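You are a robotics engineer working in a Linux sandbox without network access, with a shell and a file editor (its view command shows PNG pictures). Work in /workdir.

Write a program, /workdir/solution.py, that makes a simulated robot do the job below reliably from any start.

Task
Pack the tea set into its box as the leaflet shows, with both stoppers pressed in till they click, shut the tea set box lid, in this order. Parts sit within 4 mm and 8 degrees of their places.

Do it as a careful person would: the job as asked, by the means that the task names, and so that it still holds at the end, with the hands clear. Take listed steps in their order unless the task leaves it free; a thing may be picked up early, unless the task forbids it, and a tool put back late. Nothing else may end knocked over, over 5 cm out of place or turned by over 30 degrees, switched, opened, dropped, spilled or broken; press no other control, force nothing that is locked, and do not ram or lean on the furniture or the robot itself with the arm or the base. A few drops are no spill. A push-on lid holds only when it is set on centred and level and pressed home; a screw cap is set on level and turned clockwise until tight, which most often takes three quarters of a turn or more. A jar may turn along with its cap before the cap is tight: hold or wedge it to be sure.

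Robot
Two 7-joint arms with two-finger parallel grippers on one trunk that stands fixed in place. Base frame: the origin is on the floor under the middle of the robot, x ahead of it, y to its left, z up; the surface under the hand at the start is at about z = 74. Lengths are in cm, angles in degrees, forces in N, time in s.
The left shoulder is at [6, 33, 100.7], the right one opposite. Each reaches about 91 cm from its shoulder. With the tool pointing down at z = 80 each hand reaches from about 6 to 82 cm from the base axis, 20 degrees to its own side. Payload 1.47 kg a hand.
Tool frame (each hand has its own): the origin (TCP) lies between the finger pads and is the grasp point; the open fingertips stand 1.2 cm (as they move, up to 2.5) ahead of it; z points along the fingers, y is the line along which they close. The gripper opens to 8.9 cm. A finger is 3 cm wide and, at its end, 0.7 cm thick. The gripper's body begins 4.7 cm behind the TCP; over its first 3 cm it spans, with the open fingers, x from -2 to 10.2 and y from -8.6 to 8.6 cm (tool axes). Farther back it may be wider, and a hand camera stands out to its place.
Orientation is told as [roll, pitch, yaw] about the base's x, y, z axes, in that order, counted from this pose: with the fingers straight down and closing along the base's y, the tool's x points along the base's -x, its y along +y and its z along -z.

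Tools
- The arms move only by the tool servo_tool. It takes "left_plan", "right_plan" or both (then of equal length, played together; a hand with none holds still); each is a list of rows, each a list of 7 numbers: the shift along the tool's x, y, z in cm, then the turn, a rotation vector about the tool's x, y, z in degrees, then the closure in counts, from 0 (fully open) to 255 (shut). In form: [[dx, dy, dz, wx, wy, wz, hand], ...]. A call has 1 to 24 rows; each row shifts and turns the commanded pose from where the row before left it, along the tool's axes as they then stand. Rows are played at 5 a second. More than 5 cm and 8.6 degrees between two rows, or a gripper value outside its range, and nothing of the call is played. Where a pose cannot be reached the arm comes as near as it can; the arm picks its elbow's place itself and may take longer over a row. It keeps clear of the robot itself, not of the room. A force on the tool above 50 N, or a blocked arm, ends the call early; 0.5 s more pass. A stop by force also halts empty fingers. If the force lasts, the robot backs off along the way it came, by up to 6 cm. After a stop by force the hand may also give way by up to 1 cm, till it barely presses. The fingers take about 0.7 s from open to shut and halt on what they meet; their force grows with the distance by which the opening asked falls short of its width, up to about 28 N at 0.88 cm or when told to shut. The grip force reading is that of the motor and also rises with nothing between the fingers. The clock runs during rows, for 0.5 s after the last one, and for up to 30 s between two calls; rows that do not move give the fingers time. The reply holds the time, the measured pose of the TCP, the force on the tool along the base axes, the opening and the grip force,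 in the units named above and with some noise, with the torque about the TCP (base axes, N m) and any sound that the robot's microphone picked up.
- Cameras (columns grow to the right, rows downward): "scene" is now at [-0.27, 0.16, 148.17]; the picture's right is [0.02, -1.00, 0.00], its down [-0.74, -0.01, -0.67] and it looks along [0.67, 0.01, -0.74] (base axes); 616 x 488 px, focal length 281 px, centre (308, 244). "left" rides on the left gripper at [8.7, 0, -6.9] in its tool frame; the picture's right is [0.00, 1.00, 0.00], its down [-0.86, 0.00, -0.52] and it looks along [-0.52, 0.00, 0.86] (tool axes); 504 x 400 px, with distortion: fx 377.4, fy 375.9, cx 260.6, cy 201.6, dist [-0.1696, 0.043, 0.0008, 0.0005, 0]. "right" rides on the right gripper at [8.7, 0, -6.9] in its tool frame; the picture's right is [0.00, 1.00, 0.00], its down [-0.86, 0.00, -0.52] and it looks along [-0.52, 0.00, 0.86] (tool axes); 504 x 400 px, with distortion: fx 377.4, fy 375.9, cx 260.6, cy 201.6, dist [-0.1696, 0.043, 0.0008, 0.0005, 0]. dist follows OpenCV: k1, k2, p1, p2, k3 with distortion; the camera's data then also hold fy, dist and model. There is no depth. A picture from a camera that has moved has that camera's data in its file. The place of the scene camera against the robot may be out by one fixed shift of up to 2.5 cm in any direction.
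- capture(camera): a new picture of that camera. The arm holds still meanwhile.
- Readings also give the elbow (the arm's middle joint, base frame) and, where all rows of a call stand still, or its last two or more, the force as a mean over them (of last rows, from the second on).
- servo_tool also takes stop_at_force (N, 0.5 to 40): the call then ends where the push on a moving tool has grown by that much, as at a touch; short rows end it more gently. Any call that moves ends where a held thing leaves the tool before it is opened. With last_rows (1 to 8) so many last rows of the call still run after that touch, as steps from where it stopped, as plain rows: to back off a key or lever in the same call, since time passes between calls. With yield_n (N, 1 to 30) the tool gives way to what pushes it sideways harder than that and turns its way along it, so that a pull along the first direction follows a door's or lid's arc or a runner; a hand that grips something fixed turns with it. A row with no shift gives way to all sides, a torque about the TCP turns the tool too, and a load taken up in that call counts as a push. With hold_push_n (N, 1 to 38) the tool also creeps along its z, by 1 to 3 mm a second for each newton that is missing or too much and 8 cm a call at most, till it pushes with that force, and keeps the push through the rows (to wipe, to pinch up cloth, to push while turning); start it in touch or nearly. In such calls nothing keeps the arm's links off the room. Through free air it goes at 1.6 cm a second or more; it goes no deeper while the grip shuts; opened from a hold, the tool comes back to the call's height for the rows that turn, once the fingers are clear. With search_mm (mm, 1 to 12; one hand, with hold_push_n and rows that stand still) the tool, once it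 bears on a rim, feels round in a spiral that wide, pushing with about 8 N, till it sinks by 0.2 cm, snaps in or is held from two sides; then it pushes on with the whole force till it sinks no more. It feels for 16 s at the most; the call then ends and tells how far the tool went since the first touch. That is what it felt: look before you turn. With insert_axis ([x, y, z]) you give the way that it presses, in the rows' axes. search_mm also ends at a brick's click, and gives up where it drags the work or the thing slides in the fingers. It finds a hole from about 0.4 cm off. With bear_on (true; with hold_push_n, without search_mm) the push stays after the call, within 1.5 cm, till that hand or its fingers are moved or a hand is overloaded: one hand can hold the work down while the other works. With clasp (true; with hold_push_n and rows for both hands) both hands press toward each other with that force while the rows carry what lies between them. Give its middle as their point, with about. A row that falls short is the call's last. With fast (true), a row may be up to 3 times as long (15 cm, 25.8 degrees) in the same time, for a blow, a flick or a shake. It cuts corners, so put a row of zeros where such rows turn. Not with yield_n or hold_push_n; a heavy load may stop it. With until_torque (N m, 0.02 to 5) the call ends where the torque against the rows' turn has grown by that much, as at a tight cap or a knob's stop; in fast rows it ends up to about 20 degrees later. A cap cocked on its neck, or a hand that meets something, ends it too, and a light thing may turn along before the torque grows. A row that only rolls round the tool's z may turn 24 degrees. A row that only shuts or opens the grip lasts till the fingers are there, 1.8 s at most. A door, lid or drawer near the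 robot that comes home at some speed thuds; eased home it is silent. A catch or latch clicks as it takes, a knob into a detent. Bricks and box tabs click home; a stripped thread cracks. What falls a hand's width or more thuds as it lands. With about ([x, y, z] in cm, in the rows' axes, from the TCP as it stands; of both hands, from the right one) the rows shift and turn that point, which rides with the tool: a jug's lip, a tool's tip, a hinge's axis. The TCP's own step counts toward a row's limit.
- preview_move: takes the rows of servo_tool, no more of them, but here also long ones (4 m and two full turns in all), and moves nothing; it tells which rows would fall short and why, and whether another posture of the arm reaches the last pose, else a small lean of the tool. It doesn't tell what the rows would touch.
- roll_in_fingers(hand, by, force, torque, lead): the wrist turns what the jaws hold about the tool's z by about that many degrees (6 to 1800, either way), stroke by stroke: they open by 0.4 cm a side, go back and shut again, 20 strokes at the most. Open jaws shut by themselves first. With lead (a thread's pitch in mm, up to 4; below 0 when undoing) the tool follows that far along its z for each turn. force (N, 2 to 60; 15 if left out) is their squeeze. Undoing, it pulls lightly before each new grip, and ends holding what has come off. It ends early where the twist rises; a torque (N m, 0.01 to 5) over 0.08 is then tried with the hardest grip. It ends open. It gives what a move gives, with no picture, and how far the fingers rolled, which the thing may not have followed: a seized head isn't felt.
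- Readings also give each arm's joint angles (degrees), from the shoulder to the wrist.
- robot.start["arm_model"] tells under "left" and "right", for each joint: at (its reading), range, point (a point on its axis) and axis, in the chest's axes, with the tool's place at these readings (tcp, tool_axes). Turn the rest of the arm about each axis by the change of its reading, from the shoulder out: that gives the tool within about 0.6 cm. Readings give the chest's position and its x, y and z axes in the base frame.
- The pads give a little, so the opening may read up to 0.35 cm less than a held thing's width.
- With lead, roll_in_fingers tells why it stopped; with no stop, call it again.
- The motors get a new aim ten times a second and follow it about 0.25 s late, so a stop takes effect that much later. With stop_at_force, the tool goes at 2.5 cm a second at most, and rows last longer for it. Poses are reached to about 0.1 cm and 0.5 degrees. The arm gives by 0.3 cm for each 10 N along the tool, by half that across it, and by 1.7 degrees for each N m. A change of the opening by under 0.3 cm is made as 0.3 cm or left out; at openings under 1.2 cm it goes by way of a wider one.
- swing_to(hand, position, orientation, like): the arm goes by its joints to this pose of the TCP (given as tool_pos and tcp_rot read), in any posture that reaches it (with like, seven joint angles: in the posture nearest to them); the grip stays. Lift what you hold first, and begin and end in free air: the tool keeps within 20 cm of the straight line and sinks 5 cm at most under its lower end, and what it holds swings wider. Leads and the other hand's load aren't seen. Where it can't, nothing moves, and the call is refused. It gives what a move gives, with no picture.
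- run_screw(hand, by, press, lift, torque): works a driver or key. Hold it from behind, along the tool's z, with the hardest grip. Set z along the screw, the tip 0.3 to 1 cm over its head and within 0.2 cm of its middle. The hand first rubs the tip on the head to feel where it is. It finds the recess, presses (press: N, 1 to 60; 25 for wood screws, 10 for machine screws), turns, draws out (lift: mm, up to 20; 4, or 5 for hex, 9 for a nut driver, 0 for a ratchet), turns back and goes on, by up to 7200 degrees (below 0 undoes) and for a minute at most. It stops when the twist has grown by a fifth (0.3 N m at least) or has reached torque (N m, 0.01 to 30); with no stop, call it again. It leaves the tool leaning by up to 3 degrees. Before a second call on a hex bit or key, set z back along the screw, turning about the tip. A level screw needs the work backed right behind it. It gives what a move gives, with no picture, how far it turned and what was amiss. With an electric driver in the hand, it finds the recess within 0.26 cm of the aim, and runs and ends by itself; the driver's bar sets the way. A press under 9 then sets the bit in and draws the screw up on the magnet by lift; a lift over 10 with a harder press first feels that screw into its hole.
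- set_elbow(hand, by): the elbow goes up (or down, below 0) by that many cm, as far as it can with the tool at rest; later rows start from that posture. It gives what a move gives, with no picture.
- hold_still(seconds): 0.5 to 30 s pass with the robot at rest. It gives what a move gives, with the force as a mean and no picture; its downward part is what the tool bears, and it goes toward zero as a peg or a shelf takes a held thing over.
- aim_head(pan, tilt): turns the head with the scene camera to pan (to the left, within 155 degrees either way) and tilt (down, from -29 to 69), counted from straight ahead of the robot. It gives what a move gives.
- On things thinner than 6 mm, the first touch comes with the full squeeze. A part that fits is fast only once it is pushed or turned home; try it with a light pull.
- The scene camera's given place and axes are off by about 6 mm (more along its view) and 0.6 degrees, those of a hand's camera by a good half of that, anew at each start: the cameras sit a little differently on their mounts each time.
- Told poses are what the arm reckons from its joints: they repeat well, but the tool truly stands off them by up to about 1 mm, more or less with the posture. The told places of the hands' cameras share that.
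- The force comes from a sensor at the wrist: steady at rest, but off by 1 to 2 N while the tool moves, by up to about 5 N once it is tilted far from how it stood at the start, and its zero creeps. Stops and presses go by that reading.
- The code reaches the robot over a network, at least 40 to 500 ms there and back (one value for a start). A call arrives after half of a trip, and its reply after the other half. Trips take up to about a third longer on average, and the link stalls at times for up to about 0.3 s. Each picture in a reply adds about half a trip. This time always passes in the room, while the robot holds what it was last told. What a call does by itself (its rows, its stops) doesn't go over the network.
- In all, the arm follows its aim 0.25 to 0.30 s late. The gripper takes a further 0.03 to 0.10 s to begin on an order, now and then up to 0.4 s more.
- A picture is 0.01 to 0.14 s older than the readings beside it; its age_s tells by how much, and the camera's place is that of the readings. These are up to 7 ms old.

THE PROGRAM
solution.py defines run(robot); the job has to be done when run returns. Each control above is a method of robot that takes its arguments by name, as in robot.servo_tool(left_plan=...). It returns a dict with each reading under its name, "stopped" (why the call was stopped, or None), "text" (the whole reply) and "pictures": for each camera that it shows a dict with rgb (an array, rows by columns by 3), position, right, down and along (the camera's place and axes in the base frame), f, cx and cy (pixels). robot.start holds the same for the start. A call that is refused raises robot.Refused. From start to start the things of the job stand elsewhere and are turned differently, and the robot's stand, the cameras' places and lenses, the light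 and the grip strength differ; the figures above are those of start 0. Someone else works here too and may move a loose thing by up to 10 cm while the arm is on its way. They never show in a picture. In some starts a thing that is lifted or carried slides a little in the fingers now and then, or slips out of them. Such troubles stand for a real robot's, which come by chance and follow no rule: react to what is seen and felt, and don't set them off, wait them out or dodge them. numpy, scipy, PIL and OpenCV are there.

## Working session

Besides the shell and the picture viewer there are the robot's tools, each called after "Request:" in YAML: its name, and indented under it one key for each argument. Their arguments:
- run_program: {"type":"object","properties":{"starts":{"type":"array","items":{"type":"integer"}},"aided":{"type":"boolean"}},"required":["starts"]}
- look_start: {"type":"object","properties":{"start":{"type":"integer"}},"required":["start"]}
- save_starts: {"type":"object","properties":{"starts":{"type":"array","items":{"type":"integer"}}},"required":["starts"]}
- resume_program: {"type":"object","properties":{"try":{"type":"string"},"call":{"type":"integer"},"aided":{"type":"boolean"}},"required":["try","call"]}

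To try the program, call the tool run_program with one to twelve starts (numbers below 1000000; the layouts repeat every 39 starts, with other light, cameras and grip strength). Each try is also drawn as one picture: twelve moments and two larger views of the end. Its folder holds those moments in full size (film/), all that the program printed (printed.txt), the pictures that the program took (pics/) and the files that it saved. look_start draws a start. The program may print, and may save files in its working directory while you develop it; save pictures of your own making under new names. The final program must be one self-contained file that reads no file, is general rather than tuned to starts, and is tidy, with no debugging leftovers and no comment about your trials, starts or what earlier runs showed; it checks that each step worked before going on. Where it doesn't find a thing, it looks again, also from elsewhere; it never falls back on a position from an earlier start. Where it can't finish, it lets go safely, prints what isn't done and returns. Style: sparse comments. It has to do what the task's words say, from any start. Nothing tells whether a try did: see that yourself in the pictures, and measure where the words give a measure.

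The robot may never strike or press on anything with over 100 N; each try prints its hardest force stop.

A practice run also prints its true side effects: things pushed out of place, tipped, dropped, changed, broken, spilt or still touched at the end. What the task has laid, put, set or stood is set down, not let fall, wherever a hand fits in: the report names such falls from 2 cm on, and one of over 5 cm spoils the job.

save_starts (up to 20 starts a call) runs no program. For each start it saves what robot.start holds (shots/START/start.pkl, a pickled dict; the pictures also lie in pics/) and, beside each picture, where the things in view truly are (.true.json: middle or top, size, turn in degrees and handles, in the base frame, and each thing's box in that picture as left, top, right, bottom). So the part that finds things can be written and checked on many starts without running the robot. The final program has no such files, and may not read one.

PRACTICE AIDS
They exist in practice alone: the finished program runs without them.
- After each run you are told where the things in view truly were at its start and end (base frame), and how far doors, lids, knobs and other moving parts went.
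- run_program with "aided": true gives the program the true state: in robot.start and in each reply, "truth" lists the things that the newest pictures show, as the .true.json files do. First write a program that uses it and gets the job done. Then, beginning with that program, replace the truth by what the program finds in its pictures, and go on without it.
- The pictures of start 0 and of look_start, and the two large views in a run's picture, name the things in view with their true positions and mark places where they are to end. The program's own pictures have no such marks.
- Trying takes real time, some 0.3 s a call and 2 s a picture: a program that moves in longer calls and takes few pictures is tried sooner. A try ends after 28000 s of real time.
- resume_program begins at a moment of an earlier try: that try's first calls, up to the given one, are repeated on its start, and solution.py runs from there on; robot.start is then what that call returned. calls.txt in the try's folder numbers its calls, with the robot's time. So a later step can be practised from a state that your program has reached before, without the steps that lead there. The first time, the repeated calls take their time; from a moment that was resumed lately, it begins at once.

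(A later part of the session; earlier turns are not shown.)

```bash
cd /workdir; grep -n "def judge" -A42 src/c_vision.py; grep -n "def likeness" -A40 src/c_vision.py
```

```text
374:def judge(view, guesses):
375-    """Sightings for those of the guesses (kind, pose on the table) that the picture bears out."""
376-    sightings = []
377-    for kind, pose in guesses:
378-        pose = search(view, np.r_[silhouette(view, kind, pose, 32), kind.inner[::2]], pose, 1.3, 0.16,
379-                      (0,) if kind.round else (-5, 0, 5))
380-        if likeness(view, kind, pose)[0] > 0.15:
381-            pose, agree = fit_part([view], kind, pose, (1, 1, 0, 0, 0, 0 if kind.round else 10), (0.3, 0.2, 0.15))
382-            score, shown = likeness(view, kind, pose)
383-            score *= np.sqrt(agree) * min(1, shown / 0.7) * FAINT.get(kind, 1)
384-            if shown > 0.55 and score > 0.3:
385-                sightings.append(Sighting(kind, pose, score, shown))
386-    return sightings
387-
388-
389-def detect(view, sightings):
390-    """The sightings in one list for each thing, the likeliest first."""
391-    groups, taken = [], np.zeros(view.covered.shape, np.uint8)
392-    for one in sorted(sightings, key=lambda s: -s.score - 0.12 * s.kind.radius - 0.3 * (s.kind is BLACK_CADDY and s.score > 0.48)):
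393-        rivals = [group for group in groups
394-                  if norm((group[0].pose - one.pose)[:2, 3]) < 0.85 * (group[0].kind.radius + one.kind.radius)]
395-        points = apply(one.pose, one.kind.cloud)
396-        if rivals:
397-            if all(other.kind is not one.kind for other in rivals[0]) and one.kind.colour == rivals[0][0].kind.colour:
398-                rivals[0].append(one)
399-        elif one.score > 0.42 and view.sample(view.project(points), taken, 0).mean() < 0.5:
400-            groups.append([one])
401-            view.paint(points, taken)
402-    return groups
403-
404-
405-def foam_edges(view, box):
406-    """The pockets and the foam's border, which a wall hides where the camera looks over it."""
407-    walls = WALL_EDGES.copy()
408-    toward = apply(inverse(box), view.position) - walls[:, 0]
409-    walls[(toward * np.cross(walls[:, 1], UP)).sum(1) < 0, 0, 2] = RIM
410-    return np.r_[BOX_EDGES, walls]
411-
412-
413-def find_pockets(view, box, reach):
414-    """The box's pose from the pockets in its foam, and the share of their edges that agree."""
415-    box = search(view, BOX_EDGES[::3], box, reach, 0.35, (-2, 0, 2) if reach > 2 else (0,), True)
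416-    return fit([view], lambda *_: BOX_EDGES, box, (1, 1, 0.6, 0, 0, 2), (0.8, 0.4, 0.2), True)
243:def likeness(view, kind, pose):
244-    """How much the picture looks like this kind at this pose, and the share of its outline in view."""
245-    edges = silhouette(view, kind, pose)
246-    pixels, normals = on_screen(view, edges, pose)
247-    shown = view.shows(apply(pose, edges[:, 0]))
248-    if shown.sum() < 12:
249-        return 0.0, 0.0
250-    pixels, normals, scale = pixels[shown], normals[shown], float(view.scale(pose[:3, 3]))
251-
252-    def crisp(pixels, normals):
253-        return crispness(view, pixels, normals, max(1.5, 0.08 * scale)).mean()
254-
255-    def around(*distances):
256-        return np.nan_to_num(view.sample(pixels[:, None] + normals[:, None] * np.c_[list(distances)] * scale), nan=4.0)
257-
258-    inside, outside = around(-0.2, -0.4, -0.6), around(max(0.3, 3.5 / scale))
259-    table = np.percentile(around(1.0, 1.5)[..., 2], 65)
260-    heart = view.sample(view.project(apply(pose, circle(*kind.heart[:2], 16))))
261-    runs_on = coloured(outside, kind.colour, inside[..., 2].mean() + 0.4 if kind.colour == 'black' else table)
262-    sharp = crisp(pixels, normals)
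263-    signs = np.array([sharp, crisp(*on_screen(view, kind.inner, pose)) if kind.rings else sharp,
264-                      coloured(inside, kind.colour, table).mean(), 1 - runs_on.mean(),
265-                      (norm(outside[..., :2]) < 0.1).mean(), coloured(heart, kind.heart[2], table).mean()])
266-    return float(np.prod((0.1 + 0.9 * signs)**[0.75, 0.15, 0.3, 0.6, 0.25, 0.35])), shown.mean()
267-
268-
269-def patches(view, colours, scale):
270-    """For each colour: its patches in the picture, and how deep in one each pixel lies."""
271-    tone = cv2.GaussianBlur(view.tone, (0, 0), 1.2)
272-    shrink = max(1.0, scale / 2)
273-    small = cv2.resize(np.clip(40 * tone[..., 2], 0, 255).astype(np.uint8), None, fx=1 / shrink, fy=1 / shrink)
274-    table = cv2.resize(cv2.medianBlur(small, 29), tuple(view.size.tolist())) / 40
275-    for colour in colours:
276-        mask = coloured(tone, colour, table) & (view.covered == 0)
277-        mask = cv2.morphologyEx(mask.astype(np.uint8), cv2.MORPH_OPEN, np.ones((3, 3)))
278-        mask = cv2.morphologyEx(mask, cv2.MORPH_CLOSE, np.ones((int(0.4 * scale) | 1,) * 2))
279-        holes, count = ndimage.label(mask == 0)
280-        mask[(np.bincount(holes.ravel(), minlength=count + 1) < 22 * scale**2)[holes]] = 1
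281-        depth = cv2.distanceTransform(np.pad(mask, 1), cv2.DIST_L2, 5)[1:-1, 1:-1]
282-        yield colour, mask, cv2.GaussianBlur(depth, (0, 0), 1.5)
283-
```

```bash
cd /workdir; cat src/f_plan.py
```

```text
# ---------------------------------------------------------------- planning

LEANS = (0, 20, 70, 90)     # at which a toppled part is let go, the first that can be reached
TILTS = np.array([0, 12, 24, 36, 48, 60, -12.0])
TRUNK = np.array([(x, y, z, 8) for x, y in ((6, 33), (6, -33), (2, 0)) for z in (78, 88, 98)], float)


def hand_balls(opening, load):
    """The hand with what it holds, and with the leeway that each of its pieces needs."""
    balls = np.r_[finger_balls(opening), BODY_BALLS]
    balls[:, 3] += np.clip(0.12 * (-1 - balls[:, 2]), 0, 1)
    return np.r_[balls, np.c_[apply(load.pose, load.kind.hull), np.full(len(load.kind.hull), 0.05)]] if load else balls


def grip_state(kind, pose, heading, tilt):
    """Tool states at which the pads bear on the part at the height of its contact."""
    s, c = np.abs(sin(tilt)) + 1e-6, cos(tilt)
    h = np.maximum(kind.contact - kind.tips, 1.2 * s)
    x = np.minimum(h / (2 * s) - 1.5, 0) * np.sign(tilt)
    z = tip_ahead(kind.width) - np.where(h < 3 * s, h / 2, h - 1.5 * s) / c
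    states = np.c_[np.zeros((len(tilt), 3)), heading, tilt]
    R = tool_frame(states)
    return shifted(states, apply(pose, (0, 0, kind.contact)) - R[:, :3, 0] * x[:, None] - R[:, :3, 2] * z[:, None])


@dataclass
class Way:
    """How one arm takes a part and where it brings it."""
    cost: float
    arm: Arm
    take: np.ndarray
    put: np.ndarray
    short: float                # how far over its place the part has to be let go


@dataclass
class LidMove:
    """How one arm leads the lid from one angle to another."""
    cost: float
    arm: Arm
    handle: Handle
    stance: np.ndarray          # heading against the box, and the handle's place across the pad
    angles: np.ndarray
    tilts: np.ndarray
    shy: float = 0              # by how much the fingers stay back, after they touched the lid
    idle: np.ndarray = None     # the force that the free hand reads

    def state(self, box, angle):
        order = np.argsort(self.angles)
        options = np.array([[*self.stance, np.interp(angle, self.angles[order], self.tilts[order])]])
        return self.arm.chain.unwound(backed_off(lid_pinch(box, angle, self.handle, options)[0], self.shy))

    def reversed(self):
        return replace(self, angles=self.angles[::-1], tilts=self.tilts[::-1])


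def pinch(point, heading, width, options):
    """States that have the point just behind the fingertips, for options (turn, place across the pad, tilt)."""
    states = np.c_[np.zeros((len(options), 3)), heading + options[:, 0], options[:, 2]]
    R = tool_frame(states)
    return shifted(states, point - R[:, :3, 0] * options[:, 1:2] - R[:, :3, 2] * (tip_ahead(width) - 0.5))


def lid_pinch(box, angle, handle, options):
    return pinch(apply(lid_frame(box, angle), handle.point), yaw_of(box), handle.width, options)


def upright_tilt(held):
    """The tool's tilt at which a part, given by its pose in the tool frame, stands upright."""
    return np.degrees(np.arctan2(held[0, 2], -held[2, 2]))


def lazy_path(length, passable, budget):
    """A short path from node 0 to node 1, for which only so many edges are tried."""
    length, known = length + 0.8, {}
    while len(known) < budget:
        before, path = dijkstra(length, indices=0, return_predecessors=True)[1], [1]
        while path[0] > 0:
            path.insert(0, int(before[path[0]]))
        if path[0] < 0:
            break
        for i, j in itertools.pairwise(path):
            if (i, j) not in known:
                known[i, j] = passable(i, j)
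            if not known[i, j]:
                for node in (i, j):
                    longer = length[node] > 0.7 * length[i, j]
                    length[node, longer] += 0.05
                    length[longer, node] += 0.05
                length[i, j] = np.inf
                break
        else:
            return path
    return None


@contextmanager
def moved(part, pose):
    was, part.pose = part.pose, pose
    try:
        yield
    finally:
        part.pose = was


class Planner:
    def __init__(self, world, arms):
        self.world, self.arms = world, arms
        self.parked = {arm: arm.balls(arm.posture_at(arm.home)) for arm in arms}
        self.holds = {}         # the arms that hold the lid, with the room they take up
        self.setbacks = []      # (arm, state) at which something went wrong
        self.random = np.random.default_rng(0)

    def robot_balls(self, arm):
        return np.vstack([TRUNK] + [taken for other, taken in {**self.parked, **self.holds}.items() if other is not arm])

    def hand_room(self, arm, poses, opening, load, ignore=None):
        balls = hand_balls(opening, load)
        return self.world.gaps(apply(poses, balls[:, :3]), balls[:, 3], self.robot_balls(arm), ignore)

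    def link_room(self, arm, joints, lenience=0):
        other_arm = self.robot_balls(arm)[len(TRUNK):] - [0, 0, 0, lenience]
        return self.world.gaps(*arm.chain.balls(joints), other_arm) - 1

    def room(self, arm, states, opening, load=None, ignore=None, least=0.0):
        """The clearance at each state, negative where it collides or is out of reach."""
        gap = self.hand_room(arm, tool_frame(states), opening, load, ignore)
        free = np.flatnonzero(gap > least)
        if len(free):
            joints, reached = arm.chain.solve(states[free])
            gap[free] = np.where(reached, np.minimum(gap[free], self.link_room(arm, joints)), -1)
        return gap

    def route(self, arm, goal):
        """Postures from where the arm is to the goal, with a free swing from each to the next."""
        ends = np.array([arm.state, arm.chain.unwound(goal)])
        stops = [arm.posture, arm.posture_at(ends[1])]

        def clearance(joints, poses):
            return np.minimum(self.hand_room(arm, poses, arm.opening, arm.load), self.link_room(arm, joints, 2.5))

        end_poses = np.array([stop[1] for stop in stops])
        slack, margin = clearance(np.array([stop[0] for stop in stops]), end_poses) - 0.15, 1.5

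        def needed(poses):
            away = norm(((poses[:, None] - end_poses) * [4, 4, 4, 1]).reshape(len(poses), 2, 16))
            return np.minimum((slack + 0.15 * away).min(1), margin)

        def free(a, b):
            joints, poses = arm.chain.sweep(a, b)
            path = poses[:, :3, 3]
            return (norm(path - np.linspace(path[0], path[-1], len(path))).max() < 17
                    and path[:, 2].min() > min(path[0, 2], path[-1, 2]) - 4
                    and (clearance(joints, poses) > needed(poses)).all())

        if free(*stops):
            return stops[1:]
        lid = cuboid(lid_frame(self.world.box, self.world.angle), (-HALF_X - 5, HALF_X + 5), (-9, 2 * HALF_Y + 4), (0, LID_DEPTH))
        for count, shyness, margin in ((150, 0.1, 1.5), (300, 0.03, 1.5), (0, 0, 1.2), (300, 0, 0.8), (500, 0, 0.8)):
            states = np.vstack([self.waypoints(ends, count, arm.load is not None), *arm.trail[-12:] * (arm.load is None)])
            states = states[self.room(arm, states, arm.opening, arm.load) > needed(tool_frame(states))]
            nodes = stops + list(zip(arm.chain.solve(states)[0], tool_frame(states)) if len(states) else ())
            joints, places = np.array([node[0] for node in nodes]), np.r_[ends, states][:, :3]
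            length = np.abs(joints[:, None] - joints).max(2) + 0.02 * norm(places[:, None] - places)
            length += 20 * ~np.array([in_sight(place, places, [lid]) for place in places])
            # A load is carried low, where a slip does least harm.
            height = np.maximum(places[:, 2] - ends[0, 2] - 1, 0) * shyness * (arm.load is not None)
            if path := lazy_path(length * (1 + height[:, None] + height), lambda i, j: free(nodes[i], nodes[j]), 300 + count):
                return [nodes[k] for k in path[1:]]
        raise Mishap('no free way for the hand')

    def waypoints(self, ends, count, level):
        share = self.random.random((count, 1))
        turned = np.clip(share + self.random.normal(0, 0.6, (count, 1)), 0, 1)
        nodes = ends[0] + np.c_[share, share, share, turned, turned] * (ends[1] - ends[0])
        noise = self.random.normal(size=(count, 5)) * self.random.choice([3, 8, 18], (count, 1))
        noise[:, 2] = np.abs(noise[:, 2]) * self.random.choice([0.2, 1.3], count)
        nodes += noise * [1, 1, 1, 2, 0 if level else 1]
        near = [move for end in ends for d in (1.5, 3, 5, 9, 15, 24, 34) for move in (shifted(end, UP * d), backed_off(end, d))]
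        return np.r_[nodes[nodes[:, 0] > 24], near]

    def misgivings(self, arm, states):
        return 3 * sum(norm((states - state) * [1, 1, 1, 0.1, 0.15]) < 3.5 for other, state in self.setbacks if other is arm)

    def grips(self, arm, part, pose, may_drop):
        """For each heading and tilt: the tool state, its cost, and how far it has to stay above."""
        kind = part.kind
        options = grid(list(kind.askew), TILTS)
        states = arm.chain.unwound(grip_state(kind, pose, yaw_of(pose) + options[:, 0], options[:, 1]))
        cost, short = np.repeat([*kind.askew.values()], len(TILTS)) + 0.0, np.zeros(len(states))
        for height in (HOVER, 2.5, 1.2, 0.9, 0.6, 0.3, 0):
            alive = np.flatnonzero(np.isfinite(cost) & (short == 0))
            if len(alive):
                lifted = shifted(states[alive], UP * height)
                gap = self.room(arm, lifted, part.gape, ignore=part)
                if height < 1:
                    gap = np.minimum(gap, self.hand_room(arm, tool_frame(lifted), kind.width, None, part))
                stop = (gap <= 0.08) & (height < 1) & may_drop
                short[alive[stop]] = height + 0.3
                cost[alive] += np.where(stop | (gap > 0.08), -0.25 * np.clip(gap, 0, 1.5), np.inf)
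        wrist = norm(backed_off(states, 24.7)[:, :3] - arm.chain.shoulder)
        twist = np.abs(states[:, 3] - arm.chain.azimuth(states))
        cost += (0.025 * np.abs(options[:, 1]) + 2 * short + 0.08 * np.maximum(wrist - 58, 0)
                 + 0.02 * np.maximum(twist - 130, 0))
        cost += np.inf if part.toppled or self.world.overhung(kind, pose) else self.misgivings(arm, states)
        shape = (-1, len(TILTS))
        return states.reshape(*shape, 5), cost.reshape(shape), short.reshape(shape)

    def way(self, part, target, arms):
        """The best way to bring the part to the target pose in one grip, or None."""
        kind, ways = part.kind, []
        askew = np.array(list(kind.askew))
        mismatch = np.where(wrap(askew[:, None] - askew, kind.period or 15) == 0, 0, np.inf)
        for arm in arms:
            takes, taking, shy = self.grips(arm, part, part.pose, not self.world.on_table(part.at))
            if np.isfinite(taking).any():
                puts, putting, short = self.grips(arm, part, target, kind not in STOPPERS)
                if kind is SCOOP and self.world.in_box(target[:3, 3]):
                    putting[(short > 0) | (TILTS > 24)] = np.inf
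                away = np.abs(takes - arm.state)
                taking += 0.002 * away[..., 3] + 0.3 * (away[..., 3:].max(-1) > 8) + 0.4 * (norm(arm.state - arm.home) < 5)
                cost = taking[:, None] + putting + mismatch[..., None] + 0.003 * np.abs(takes[:, None, :, 3] - puts[..., 3])
                a, b, t = np.unravel_index(cost.argmin(), cost.shape)
                if np.isfinite(cost[a, b, t]):
                    take, put = shifted(takes[a, t], UP * shy[a, t]), shifted(puts[b, t], UP * shy[a, t])
                    ways.append(Way(cost[a, b, t], arm, take, put, max(short[b, t] - shy[a, t], 0)))
        return min(ways, key=lambda way: way.cost, default=None)

    def taking_cost(self, part, arms):
        return min(self.grips(arm, part, part.pose, False)[1].min() for arm in arms)

    def staging(self, part, arms, seat, shunned=None):
        """A place on the table to which these arms can bring the part, and from which it can be packed."""
        world = self.world
        takers = [arm for arm in arms if self.taking_cost(part, [arm]) < np.inf]
        spots = [spot for spot in world.free_spots(part) if takers and not (shunned and shunned.crowded_from(spot))]
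        for spot, turn in itertools.product(spots, range(0, part.kind.period or 1, 45)):
            target = frame(spot, yaw_of(world.box) + turn)
            if all(norm(state[:2] - spot[:2]) > 4 for _, state in self.setbacks) and self.way(part, target, takers):
                with self.supposing(LID_OPEN, {}), moved(part, target):
                    if self.way(part, world.seat_pose(seat), self.arms):
                        return target
        return None

    def righting(self, part, arms):
        """The best way to set a toppled part on its foot or else to lay it within reach, or None."""
        kind, axis = part.kind, part.pose[:3, 2]
        options = grid(range(0, 360, 180 if norm(axis[:2]) > 0.15 else 30), (-0.9, 0, 0.9), np.arange(-42, 70, 6))
        grips = pinch(apply(part.pose, UP * kind.belly), bearing(axis), part.width, options)
        places = np.array([(*spot, heading) for spot in self.world.free_spots(part) for heading in range(0, 360, 30)])

        def costs(arm, states, slack):
            gap = np.minimum(*(self.room(arm, shifted(states, UP * h), part.gape, ignore=part) for h in (slack, HOVER)))
            return np.where(gap > 0.1, self.misgivings(arm, states) - np.minimum(gap, 1), np.inf)

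        for lean in LEANS if len(places) and part.toppled else ():
            ways = []
            for arm in arms:
                takes = arm.chain.unwound(grips)
                for take, taking in zip(takes, costs(arm, takes, 0) + np.abs(options[:, 1]) + 0.02 * np.abs(takes[:, 4] - 12)):
                    held = inverse(tool_frame(take)) @ part.pose
                    tilt = upright_tilt(held) - np.copysign(lean, upright_tilt(held))
                    if taking < np.inf and -44 < tilt < 70 and taking < 1 + min((way.cost for way in ways), default=9):
                        puts = np.c_[0 * places[:, :3], places[:, 3], np.full(len(places), tilt)]
                        poses = tool_frame(puts) @ held
                        body = apply(poses, kind.body[::4])
                        puts = arm.chain.unwound(shifted(puts, places[:, :3] - np.c_[body.mean(1)[:, :2], body[..., 2].min(1)]))
                        outward = (poses[:, :2, 2] * (places[:, :2] - arm.chain.shoulder[:2])).sum(1)
                        cost = (taking + costs(arm, puts, 0.6) + 0.02 * abs(tilt - 12) + 0.05 * outward
                                + norm((puts - take)[:, :4] * [0.04, 0.04, 0, 0.008]) + np.linspace(0, 1.5, len(places)))
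                        ways += [Way(cost.min(), arm, take, puts[cost.argmin()], 0)] * bool(cost.min() < np.inf)
            if ways:
                return min(ways, key=lambda way: way.cost)
        return None

    def towing(self, part, arms):
        """For a scoop that lies across the reach: an arm, and the states in which its shut fingers tow it.

        They hook one end round, or, where they cannot get behind it, stroke it nearer by its top.
        """
        def unhindered(poses):
            middle = apply(poses, grid(np.linspace(-4.5, 4.5, 5), [0], [2.5]))
            return poses[np.minimum.accumulate(self.world.gaps(middle, np.full(5, 1.2), TRUNK, part)) > 0]

        if part.kind is not SCOOP or self.world.overhung(SCOOP, part.pose):
            return None
        options = []
        for end, arm in itertools.product((1, -1), arms):
            far = np.sign(part.pose[:3, 1] @ (part.at - arm.chain.shoulder))
            poses, costs = unhindered(np.array([part.pose @ frame((-5 * end, 0, 0), -far * end * a) @ frame((5 * end, 0, 0))
                                                for a in range(0, 56, 5)])), []
            for pose in poses:
                with moved(part, pose):
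                    costs.append(min(self.taking_cost(part, [arm]), 5))
            paths = [(np.mean(costs[last - 2:last + 2]) + 0.1 * last, apply(poses[:last + 1], [(4 * end, 2 * far, 1.5)])[:, 0], 1.15)
                     for last in range(3, len(poses)) if costs[last] < 5]
            if len(unhindered(part.pose[None] @ frame((0, -2.2 * far, 0)))):
                paths.append((9, apply(part.pose, [(4 * end, (0.8 - d) * far, 1.5) for d in range(5)]), 0.7))
            for cost, path, dip in paths:
                if (states := self.towing_states(part, arm, path, dip)) is not None:
                    options.append((cost + self.misgivings(arm, states[1]), arm, states))
        return min(options, key=lambda option: option[0])[1:] if options else None

    def towing_states(self, part, arm, path, dip):
        """States that lower the near face of the shut fingers onto the path and lead it along, or None."""
        tilts, path = np.arange(14, 53, 2), np.r_[path[:1] + UP * HOVER, path]
        face = np.c_[0 * tilts - 1.5, 0 * tilts, tip_ahead(0) - dip / cos(tilts)]
        for swivel in (0, 20, -20, 40, -40):
            states = np.c_[np.zeros((len(tilts), 3)), 0 * tilts + bearing(part.at - arm.chain.shoulder) + swivel, tilts]
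            states = np.array([shifted(states, point - apply(tool_frame(states), face[:, None])[:, 0]) for point in path])
            free = self.room(arm, states.reshape(-1, 5), 0, ignore=part).reshape(len(path), -1) > 0.1
            choice = np.where(free, np.abs(tilts - 34), np.inf).argmin(1)
            if free.any(1).all() and np.abs(np.diff(tilts[choice])).max() < 7:
                return states[np.arange(len(path)), choice]
        return None

    @contextmanager
    def supposing(self, angle, holds):
        before = self.world.angle, self.holds
        self.world.angle, self.holds = angle, holds
        try:
            yield
        finally:
            self.world.angle, self.holds = before

    def lid_move(self, arm, handle, start, end, holds):
        """The best way to lead the lid down by this handle, or None; at the start other arms may hold it."""
        tilts, angles = np.arange(-20, 91, 4), np.linspace(start, end, min(10, 1 + (start - end) // 4))
        options = grid((90,) if handle.follows else (90, -90), handle.places, tilts)
        change = np.abs(tilts[:, None] - tilts - 4 * handle.follows)
        history, costs = [], options[:, 1].reshape(-1, len(tilts))**4 + 15 / handle.point[1]
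        for angle in angles:
            states = arm.chain.unwound(lid_pinch(self.world.box, angle, handle, options))
            with self.supposing(angle, holds if angle == start else {}):
                gap = self.room(arm, states, handle.gape)
                if angle in (start, end):
                    gap[self.room(arm, backed_off(states, HOVER), handle.gape) < 0.1] = -1
            reach = np.maximum(norm(backed_off(states, 24.7)[:, :3] - arm.chain.shoulder) - 58, 0)
            here = 0.015 * reach + 1.5 * np.maximum(0.5 - gap, 0) + self.misgivings(arm, states)
            here = np.where(gap > 0.12, here, np.inf).reshape(costs.shape)
            total = costs[:, None, :] + np.where(change < 13, (0.02 if handle.follows else 0.003) * change**2, np.inf)
            history.append(total.argmin(2))
            costs = total.min(2) + here
            if not np.isfinite(costs).any():
                return None
        row, column = np.unravel_index(costs.argmin(), costs.shape)
        columns = [column]
        for choice in history[:0:-1]:
            columns.insert(0, choice[row, columns[0]])
        return LidMove(costs.min(), arm, handle, options[row * len(tilts), :2], angles, tilts[columns])

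    def taken_up(self, move):
        """The room that the arm takes up at the end of its move."""
        return {move.arm: move.arm.balls(move.arm.posture_at(move.state(self.world.box, move.angles[-1])))}

    def lid_moves(self, arms, end):
        """Moves after which one of these arms has the lid at this angle by its tab.

        Where the tab of the open lid is too far off, the other arm first brings it nearer by the lid's side.
        """
        plans = [[move] for arm in arms if (move := self.lid_move(arm, TAB, LID_OPEN, end, {}))]
        for (helper, arm), side, angle in itertools.product(itertools.permutations(self.arms), LID_SIDES, (92, 84, 68, 60)):
            if arm in arms and all(len(plan) > 1 for plan in plans):
                first = self.lid_move(helper, side, LID_OPEN, angle, {})
                if second := first and self.lid_move(arm, TAB, angle, end, self.taken_up(first)):
                    plans.append([first, second])
        return min(plans, key=lambda plan: sum(move.cost for move in plan), default=[])

    def lowerings(self):
        """Ways to get the lid out of the way: its moves, the angle, and the arm that holds it there."""
        for arm, angle in itertools.product(self.arms, (20, 45)):
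            if moves := self.lid_moves([arm], angle):
                yield moves, angle, self.taken_up(moves[-1])
```

```bash
cd /workdir; cat src/e_world.py; cat dev/ed.py
```

```text
# ---------------------------------------------------------------- what is known of the table

def within(point, parts):
    return any(norm((point - top)[:2]) < r + 0.7 for part in parts for top, r in part.columns())


class World:
    SHAPE = (100, 150)
    CORNER = np.array([15, -75])

    def __init__(self):
        self.box, self.angle, self.parts = frame(), LID_OPEN, []
        self.rest = LID_OPEN    # the angle of the open lid, less if it leans on something
        self.standing, self.room = [], []
        self.in_doubt, self.checked = False, False      # whether the head has to look at the box, or just has
        self.mirages = []       # (kind, place) where the fingers found nothing
        self.cells = grid(*map(np.arange, self.SHAPE), [TABLE]) + [*self.CORNER, 0]
        self.seen = np.zeros(len(self.cells))       # how often each cell was seen, -1 where a part has gone
        self.bare = np.zeros(len(self.cells), bool)
        self.clutter = np.full(self.SHAPE, 99.0)

    def furnish(self, scene):
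        self.front, self.left = find_table(scene, self.box)
        back = self.front + TABLE_DEPTH
        self.leaflet = find_leaflet(scene, self.box, back)
        # The strip beyond the leaflet, where other leaflets stand, is kept clear as well.
        along = (-22, 90) if self.leaflet[1, 3] < self.box[1, 3] else (-90, 22)
        self.standing = [cuboid(self.leaflet @ frame(LEAFLET[0] * [0, 1, 0], (-30, 0, 0)), along, (-0.7, 20), (0, 31.5))]
        self.room = [cuboid(frame(), (self.front, back), (-150, self.left), (0, TABLE)),
                     cuboid(frame(), (back - 1, 200), (-200, 200), (0, 250))]

    def solids(self):
        return box_solids(self.box, self.angle) + self.standing

    def foam(self):
        return cuboid(self.box, (-HALF_X, HALF_X), (-HALF_Y, HALF_Y), (0, FOAM))

    def on_table(self, points, margin=0.0):
        """Whether points lie on the open table, off the box and the leaflet."""
        local, behind = apply(inverse(self.box), points), apply(inverse(self.leaflet), points)
        return ((points[..., 0] > self.front - EDGE_DOUBT + margin) & (points[..., 0] < self.front + TABLE_DEPTH - 4)
                & (points[..., 1] < self.left + EDGE_DOUBT - margin) & (points[..., 1] > self.box[1, 3] - 62)
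                & ((np.abs(local[..., 0]) > HALF_X + margin) | (np.abs(local[..., 1]) > HALF_Y + margin))
                & ((np.abs(behind[..., 0]) > 21) | (behind[..., 1] < -9 - margin)))

    def hidden_by_lid(self):
        """Whether there is table behind the lid that no picture has shown well."""
        x, y, _ = apply(inverse(self.box), self.cells[(self.seen < 1) & self.on_table(self.cells, 2)]).T
        return np.count_nonzero((np.abs(x) < HALF_X) & (y > 0) & (y < HALF_Y + 22)) > 6

    def under_lid(self, part):
        """Whether the part stands so close behind the hinge that the open lid would rest on it."""
        return any(abs(x) < HALF_X + r and 0 < y - HALF_Y < r + 3.8 + z / 3 and z > 2
                   for top, r in part.columns() for x, y, z in [apply(inverse(self.box), top)])

    def overhung(self, kind, pose):
        """Whether a part that is lifted from there would touch the lid."""
        lid = cuboid(lid_frame(self.box, self.angle), (-HALF_X, HALF_X), (0, 2 * HALF_Y), (0, LID_DEPTH))
        hull = apply(pose, kind.hull) + UP * np.arange(HOVER + 1)[:, None, None]
        return bool((hull @ lid[:, :3].T < lid[:, 3] + 0.1).all(-1).any())

    def in_box(self, point):
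        return bool((np.abs(apply(inverse(self.box), point)[:2]) < [HALF_X, HALF_Y]).all())

    def loose(self, kind=None):
        return [part for part in self.parts if part.seat is None and kind in (None, part.kind)]

    def filling(self, seat):
        return next((part for part in self.parts if part.seat is seat), None)

    def empty_seats(self):
        return [seat for seat in SEATS if not self.filling(seat)]

    def ready_for(self, seat):
        return not seat.host or self.filling(host_seat(seat))

    def missing(self):
        return Counter(seat.kind for seat in SEATS) - Counter(part.kind for part in self.parts if part.sure)

    def seat_pose(self, seat):
        return (self.seat_pose(host_seat(seat)) if seat.host else self.box) @ frame(seat.at)

    def set_box(self, box):
        for part in self.parts:
            if part.seat:
                part.pose = box @ inverse(self.box) @ part.pose
        self.box = box

    def gaps(self, centres, radii, others, ignore=None):
        """For each set of balls, its least distance from anything in the room."""
        rim = [cuboid(self.box, x, y, (0, RIM)) for x, y in (
            ((-HALF_X, HALF_X), (-HALF_Y, 0.4 - HALF_Y)), ((-HALF_X, 0.4 - HALF_X), (-HALF_Y, HALF_Y)),
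            ((HALF_X - 0.4, HALF_X), (-HALF_Y, HALF_Y)))]
        gap = np.full(centres.shape[:-1], np.inf)
        for planes in self.solids()[1:] + self.room + rim + [self.foam()]:
            d = np.maximum(centres @ planes[:, :3].T - planes[:, 3], 0)
            gap = np.minimum(gap, np.einsum('...i,...i', d, d))
        gap = np.sqrt(gap)
        low = centres[..., 2] - radii < TABLE + 15
        points = centres[low]
        index = np.clip((points[:, :2] - self.CORNER).round().astype(int), 0, np.subtract(self.SHAPE, 1))
        near = np.hypot(self.clutter[tuple(index.T)], np.maximum(points[:, 2] - TABLE - 4.6, 0))
        for part in self.parts:
            for top, r in part.columns() if part is not ignore else ():
                d = points - top
                near = np.minimum(near, np.hypot(np.maximum(np.hypot(d[:, 0], d[:, 1]) - r, 0), np.maximum(d[:, 2], 0)))
        gap[low] = np.minimum(gap[low], near)
        lower, upper = centres.min((0, 1)), centres.max((0, 1))
        for ball in others[norm(others[:, :3] - np.clip(others[:, :3], lower, upper)) < others[:, 3] + 10]:
            d = centres - ball[:3]
            gap = np.minimum(gap, np.sqrt(np.einsum('...i,...i', d, d)) - ball[3])
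        return (gap - radii).min(-1)

    def in_view(self, view, cells):
        """Whether a part at each of these places would show well."""
        shown = view.depth(cells) < 48
        for offset in circle(2.2, 1.5, 4):
            shown[shown] = view.shows(cells[shown] + offset)
        return shown

    def note(self, view):
        """Enter what a picture shows: the parts on the table, and where it is bare."""
        guesses = [(kind, pose) for kind, pose in blobs(view) if self.on_table(pose[:3, 3]) and view.depth(pose[:3, 3]) < 50]
        expected = [part for part in self.loose()
                    if self.on_table(part.at) and not part.toppled and self.in_view(view, part.at[None])[0]]
        sightings = [one for one in judge(view, guesses + [(part.kind, part.pose) for part in expected])
                     if self.on_table(one.pose[:3, 3], 0.5)
                     and not within(one.pose[:3, 3], [part for part in self.parts if part.toppled])
                     and all(kind is not one.kind or norm(at - one.pose[:3, 3]) > 1.5 for kind, at in self.mirages)]
        found = []
        for group in detect(view, sightings):
            best = group[0]
            part = min((p for p in self.loose() if p not in found), key=lambda p: norm(p.at - best.pose[:3, 3]), default=None)
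            if part is None or norm(part.at - best.pose[:3, 3]) > 2.5:
                if (best.shown < 0.85 and best.score < 0.7) or (best.score < 0.6 and not self.missing()[best.kind]):
                    continue
                part = Part(best.kind, best.pose)
                self.parts.append(part)
            self.update(part, view, group)
            found.append(part)
        self.seen = np.where(self.in_view(view, self.cells), np.maximum(self.seen, 0) + 1, self.seen)
        for part in expected:
            if part not in found:
                part.trust -= 0.25
                gone = view.scale(part.at) > 0.4 * part.weight and likeness(view, part.kind, part.pose)[0] < 0.12
                if gone or part.trust < 0:
                    self.forget(part, 14 if part.sure else 0)
        self.bare |= view.shows(self.cells) & (norm(view.sample(view.project(self.cells))[:, :2]) < 0.09)
        for part in self.loose():
            for top, r in part.columns():
                self.bare |= norm((self.cells - top)[:, :2]) < r + 1.5 + 0.5 * (top[2] - TABLE)
        taken = ndimage.binary_opening((self.on_table(self.cells, 1.5) & ~self.bare).reshape(self.SHAPE), np.ones((3, 3)))
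        taken[0, 0] = True
        self.clutter = np.maximum(ndimage.distance_transform_edt(~taken) - 1, 0)

    def update(self, part, view, sightings):
        shown = max(one.shown for one in sightings)
        weight = shown**2 * float(view.scale(part.at))
        for one in sightings:
            part.votes[one.kind] = part.votes.get(one.kind, 0) + one.score * weight**2
        kind = max(part.votes, key=part.votes.get)
        pose, score = next(((one.pose, one.score) for one in sightings if one.kind is kind), (None, 0))
        if pose is None:
            part.trust -= 0.25
            return
        if kind is not part.kind or norm(pose[:3, 3] - part.at) > 1.0:
            part.kind, part.trust, part.weight, part.turn_weight = kind, 0, 0, 0
        part.trust = min(part.trust + score - 0.3, 1.5)
        if weight > 0.8 * part.weight:
            part.pose, part.weight = frame(pose[:3, 3], yaw_of(pose if kind is SCOOP else part.pose)), weight
        if len(kind.marks):
            turned, clarity = turn_of(view, kind, pose)
            part.turn_to(yaw_of(turned), clarity * shown**2)

    def strays(self, views, kind):
        """Places where the pictures show the colour of this kind, but no known part."""
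        points, inner = [], np.array([HALF_X - 1, HALF_Y - 1, FOAM])
        for view, floor in itertools.product(views, (TABLE, TABLE + FOAM)):
            for point in (pose[:3, 3] for other, pose in blobs(view, floor) if other.colour == kind.colour):
                inside = apply(self.box, np.clip(apply(inverse(self.box), point), -inner, inner))
                if view.depth(point) < 50 and (self.on_table(point) if floor == TABLE else norm(inside - point) < 3.5):
                    points.append(point if floor == TABLE else inside)
        alike = [part for part in self.parts if part.sure and (part.kind.colour == kind.colour or not part.seat)]
        return [point for point in points if not within(point, alike)]

    def fit_fallen(self, views, kind, point):
        """The pose near the point at which a fallen part best fits the views, and how well it does."""
        if self.on_table(point):
            bodies = [(turn, apply(turn, kind.body)) for turn in leanings(kind, [0, 180, *SIDE_RESTS.get(kind, [])])]
            starts = [frame(point - [*body.mean(0)[:2], body[:, 2].min()]) @ turn for turn, body in bodies]
            return max(any_way_up(views, kind, starts, (1, 1, 0, 0, 0, 15), (1.0, 0.6, 0.3, 0.15)), key=lambda one: one[1])
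        across = np.arange(-3, 3.1, 0.5)
        cells = point + grid(across, across, np.arange(-0.5, 5.1, 0.5))
        for part in self.parts:
            x, y, z = apply(inverse(part.pose), cells).T
            cells = cells[np.hypot(x, y) >= np.interp(z, part.kind.z, part.kind.r, 0, 0)]
        seats = [self.seat_pose(seat) for seat in self.empty_seats() if seat.kind is kind]
        starts = placings(views, kind, leanings(kind, (0, 30, 60, 90, 135, 180)), cells)
        starts += [pose for pose in seats if norm(pose[:3, 3] - point) < 6]
        views = [view.but(solids=view.solids + [self.foam()]) for view in views]

        def merit(fitted):
            pose, match = fitted
            seated = lean_of(pose) < 8 and any(norm((pose - seat)[:3, 3]) < 0.5 for seat in seats)
            return match + 0.15 * seated - self.sunk(apply(pose, kind.body))

        return max(any_way_up(views, kind, starts, (1, 1, 1, 15, 15, 15), (0.6, 0.4, 0.25, 0.15)), key=merit)

    def sunk(self, points):
        """Whether any of the points lies well inside the foam."""
        local = apply(inverse(self.box), points)
        floor = FOAM * (np.abs(local[:, :2]) < [HALF_X, HALF_Y]).all(1)
        for seat in SEATS:
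            floor[norm(local[:, :2] - seat.at[:2]) < seat.radius + 0.3 * bool(seat.radius)] = seat.at[2]
        return bool((local[:, 2] < floor - 0.7).any())

    def forget(self, part, radius):
        """The part is not where it was: the table around has to be looked at again."""
        if part in self.parts:
            self.parts.remove(part)
        self.seen[norm((self.cells - part.at)[:, :2]) < radius] = -1

    def free_spots(self, part):
        """Places on the table with room for the part, the roomiest and nearest first."""
        free = self.bare & self.on_table(self.cells, 1) & (self.seen >= 1)
        free &= (self.cells[:, 0] > self.front + 1) & (self.cells[:, 1] < self.left - 1)
        for other in self.parts:
            for top, r in other.columns() if other is not part else ():
                free &= norm((self.cells - top)[:, :2]) > r
        local = apply(inverse(self.box), self.cells)
        free &= (np.abs(local[:, 0]) > HALF_X + 3) | (local[:, 1] < -HALF_Y - 3) | (local[:, 1] > 30)
        room = ndimage.distance_transform_edt(free.reshape(self.SHAPE)).ravel() - part.kind.extent
        cost = 0.25 * np.maximum(self.cells[:, 0] - 55, 0) + 0.03 * norm(self.cells - part.at) - np.minimum(room, 4)
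        spots = []
        for i in np.flatnonzero(room > 1.5)[np.argsort(cost[room > 1.5])]:
            if len(spots) < 14 and all(norm(self.cells[i] - spot) > 9 for spot in spots):
                spots.append(self.cells[i])
        return spots
def sub(f,a,b,n=1):
    f='/workdir/'+f; s=open(f).read(); assert s.count(a)>=1,(f,a); open(f,'w').write(s.replace(a,b,n))
def cut(f,a,b,new):
    f='/workdir/'+f; s=open(f).read(); i=s.index(a); j=s.index(b,i+1) if b else len(s); open(f,'w').write(s[:i]+new+s[j:])
A,B,C,D,E,F,G,T='src/a_models.py src/b_arm.py src/c_vision.py src/d_scene.py src/e_world.py src/f_plan.py src/g_job.py dev/trace.py'.split()
```

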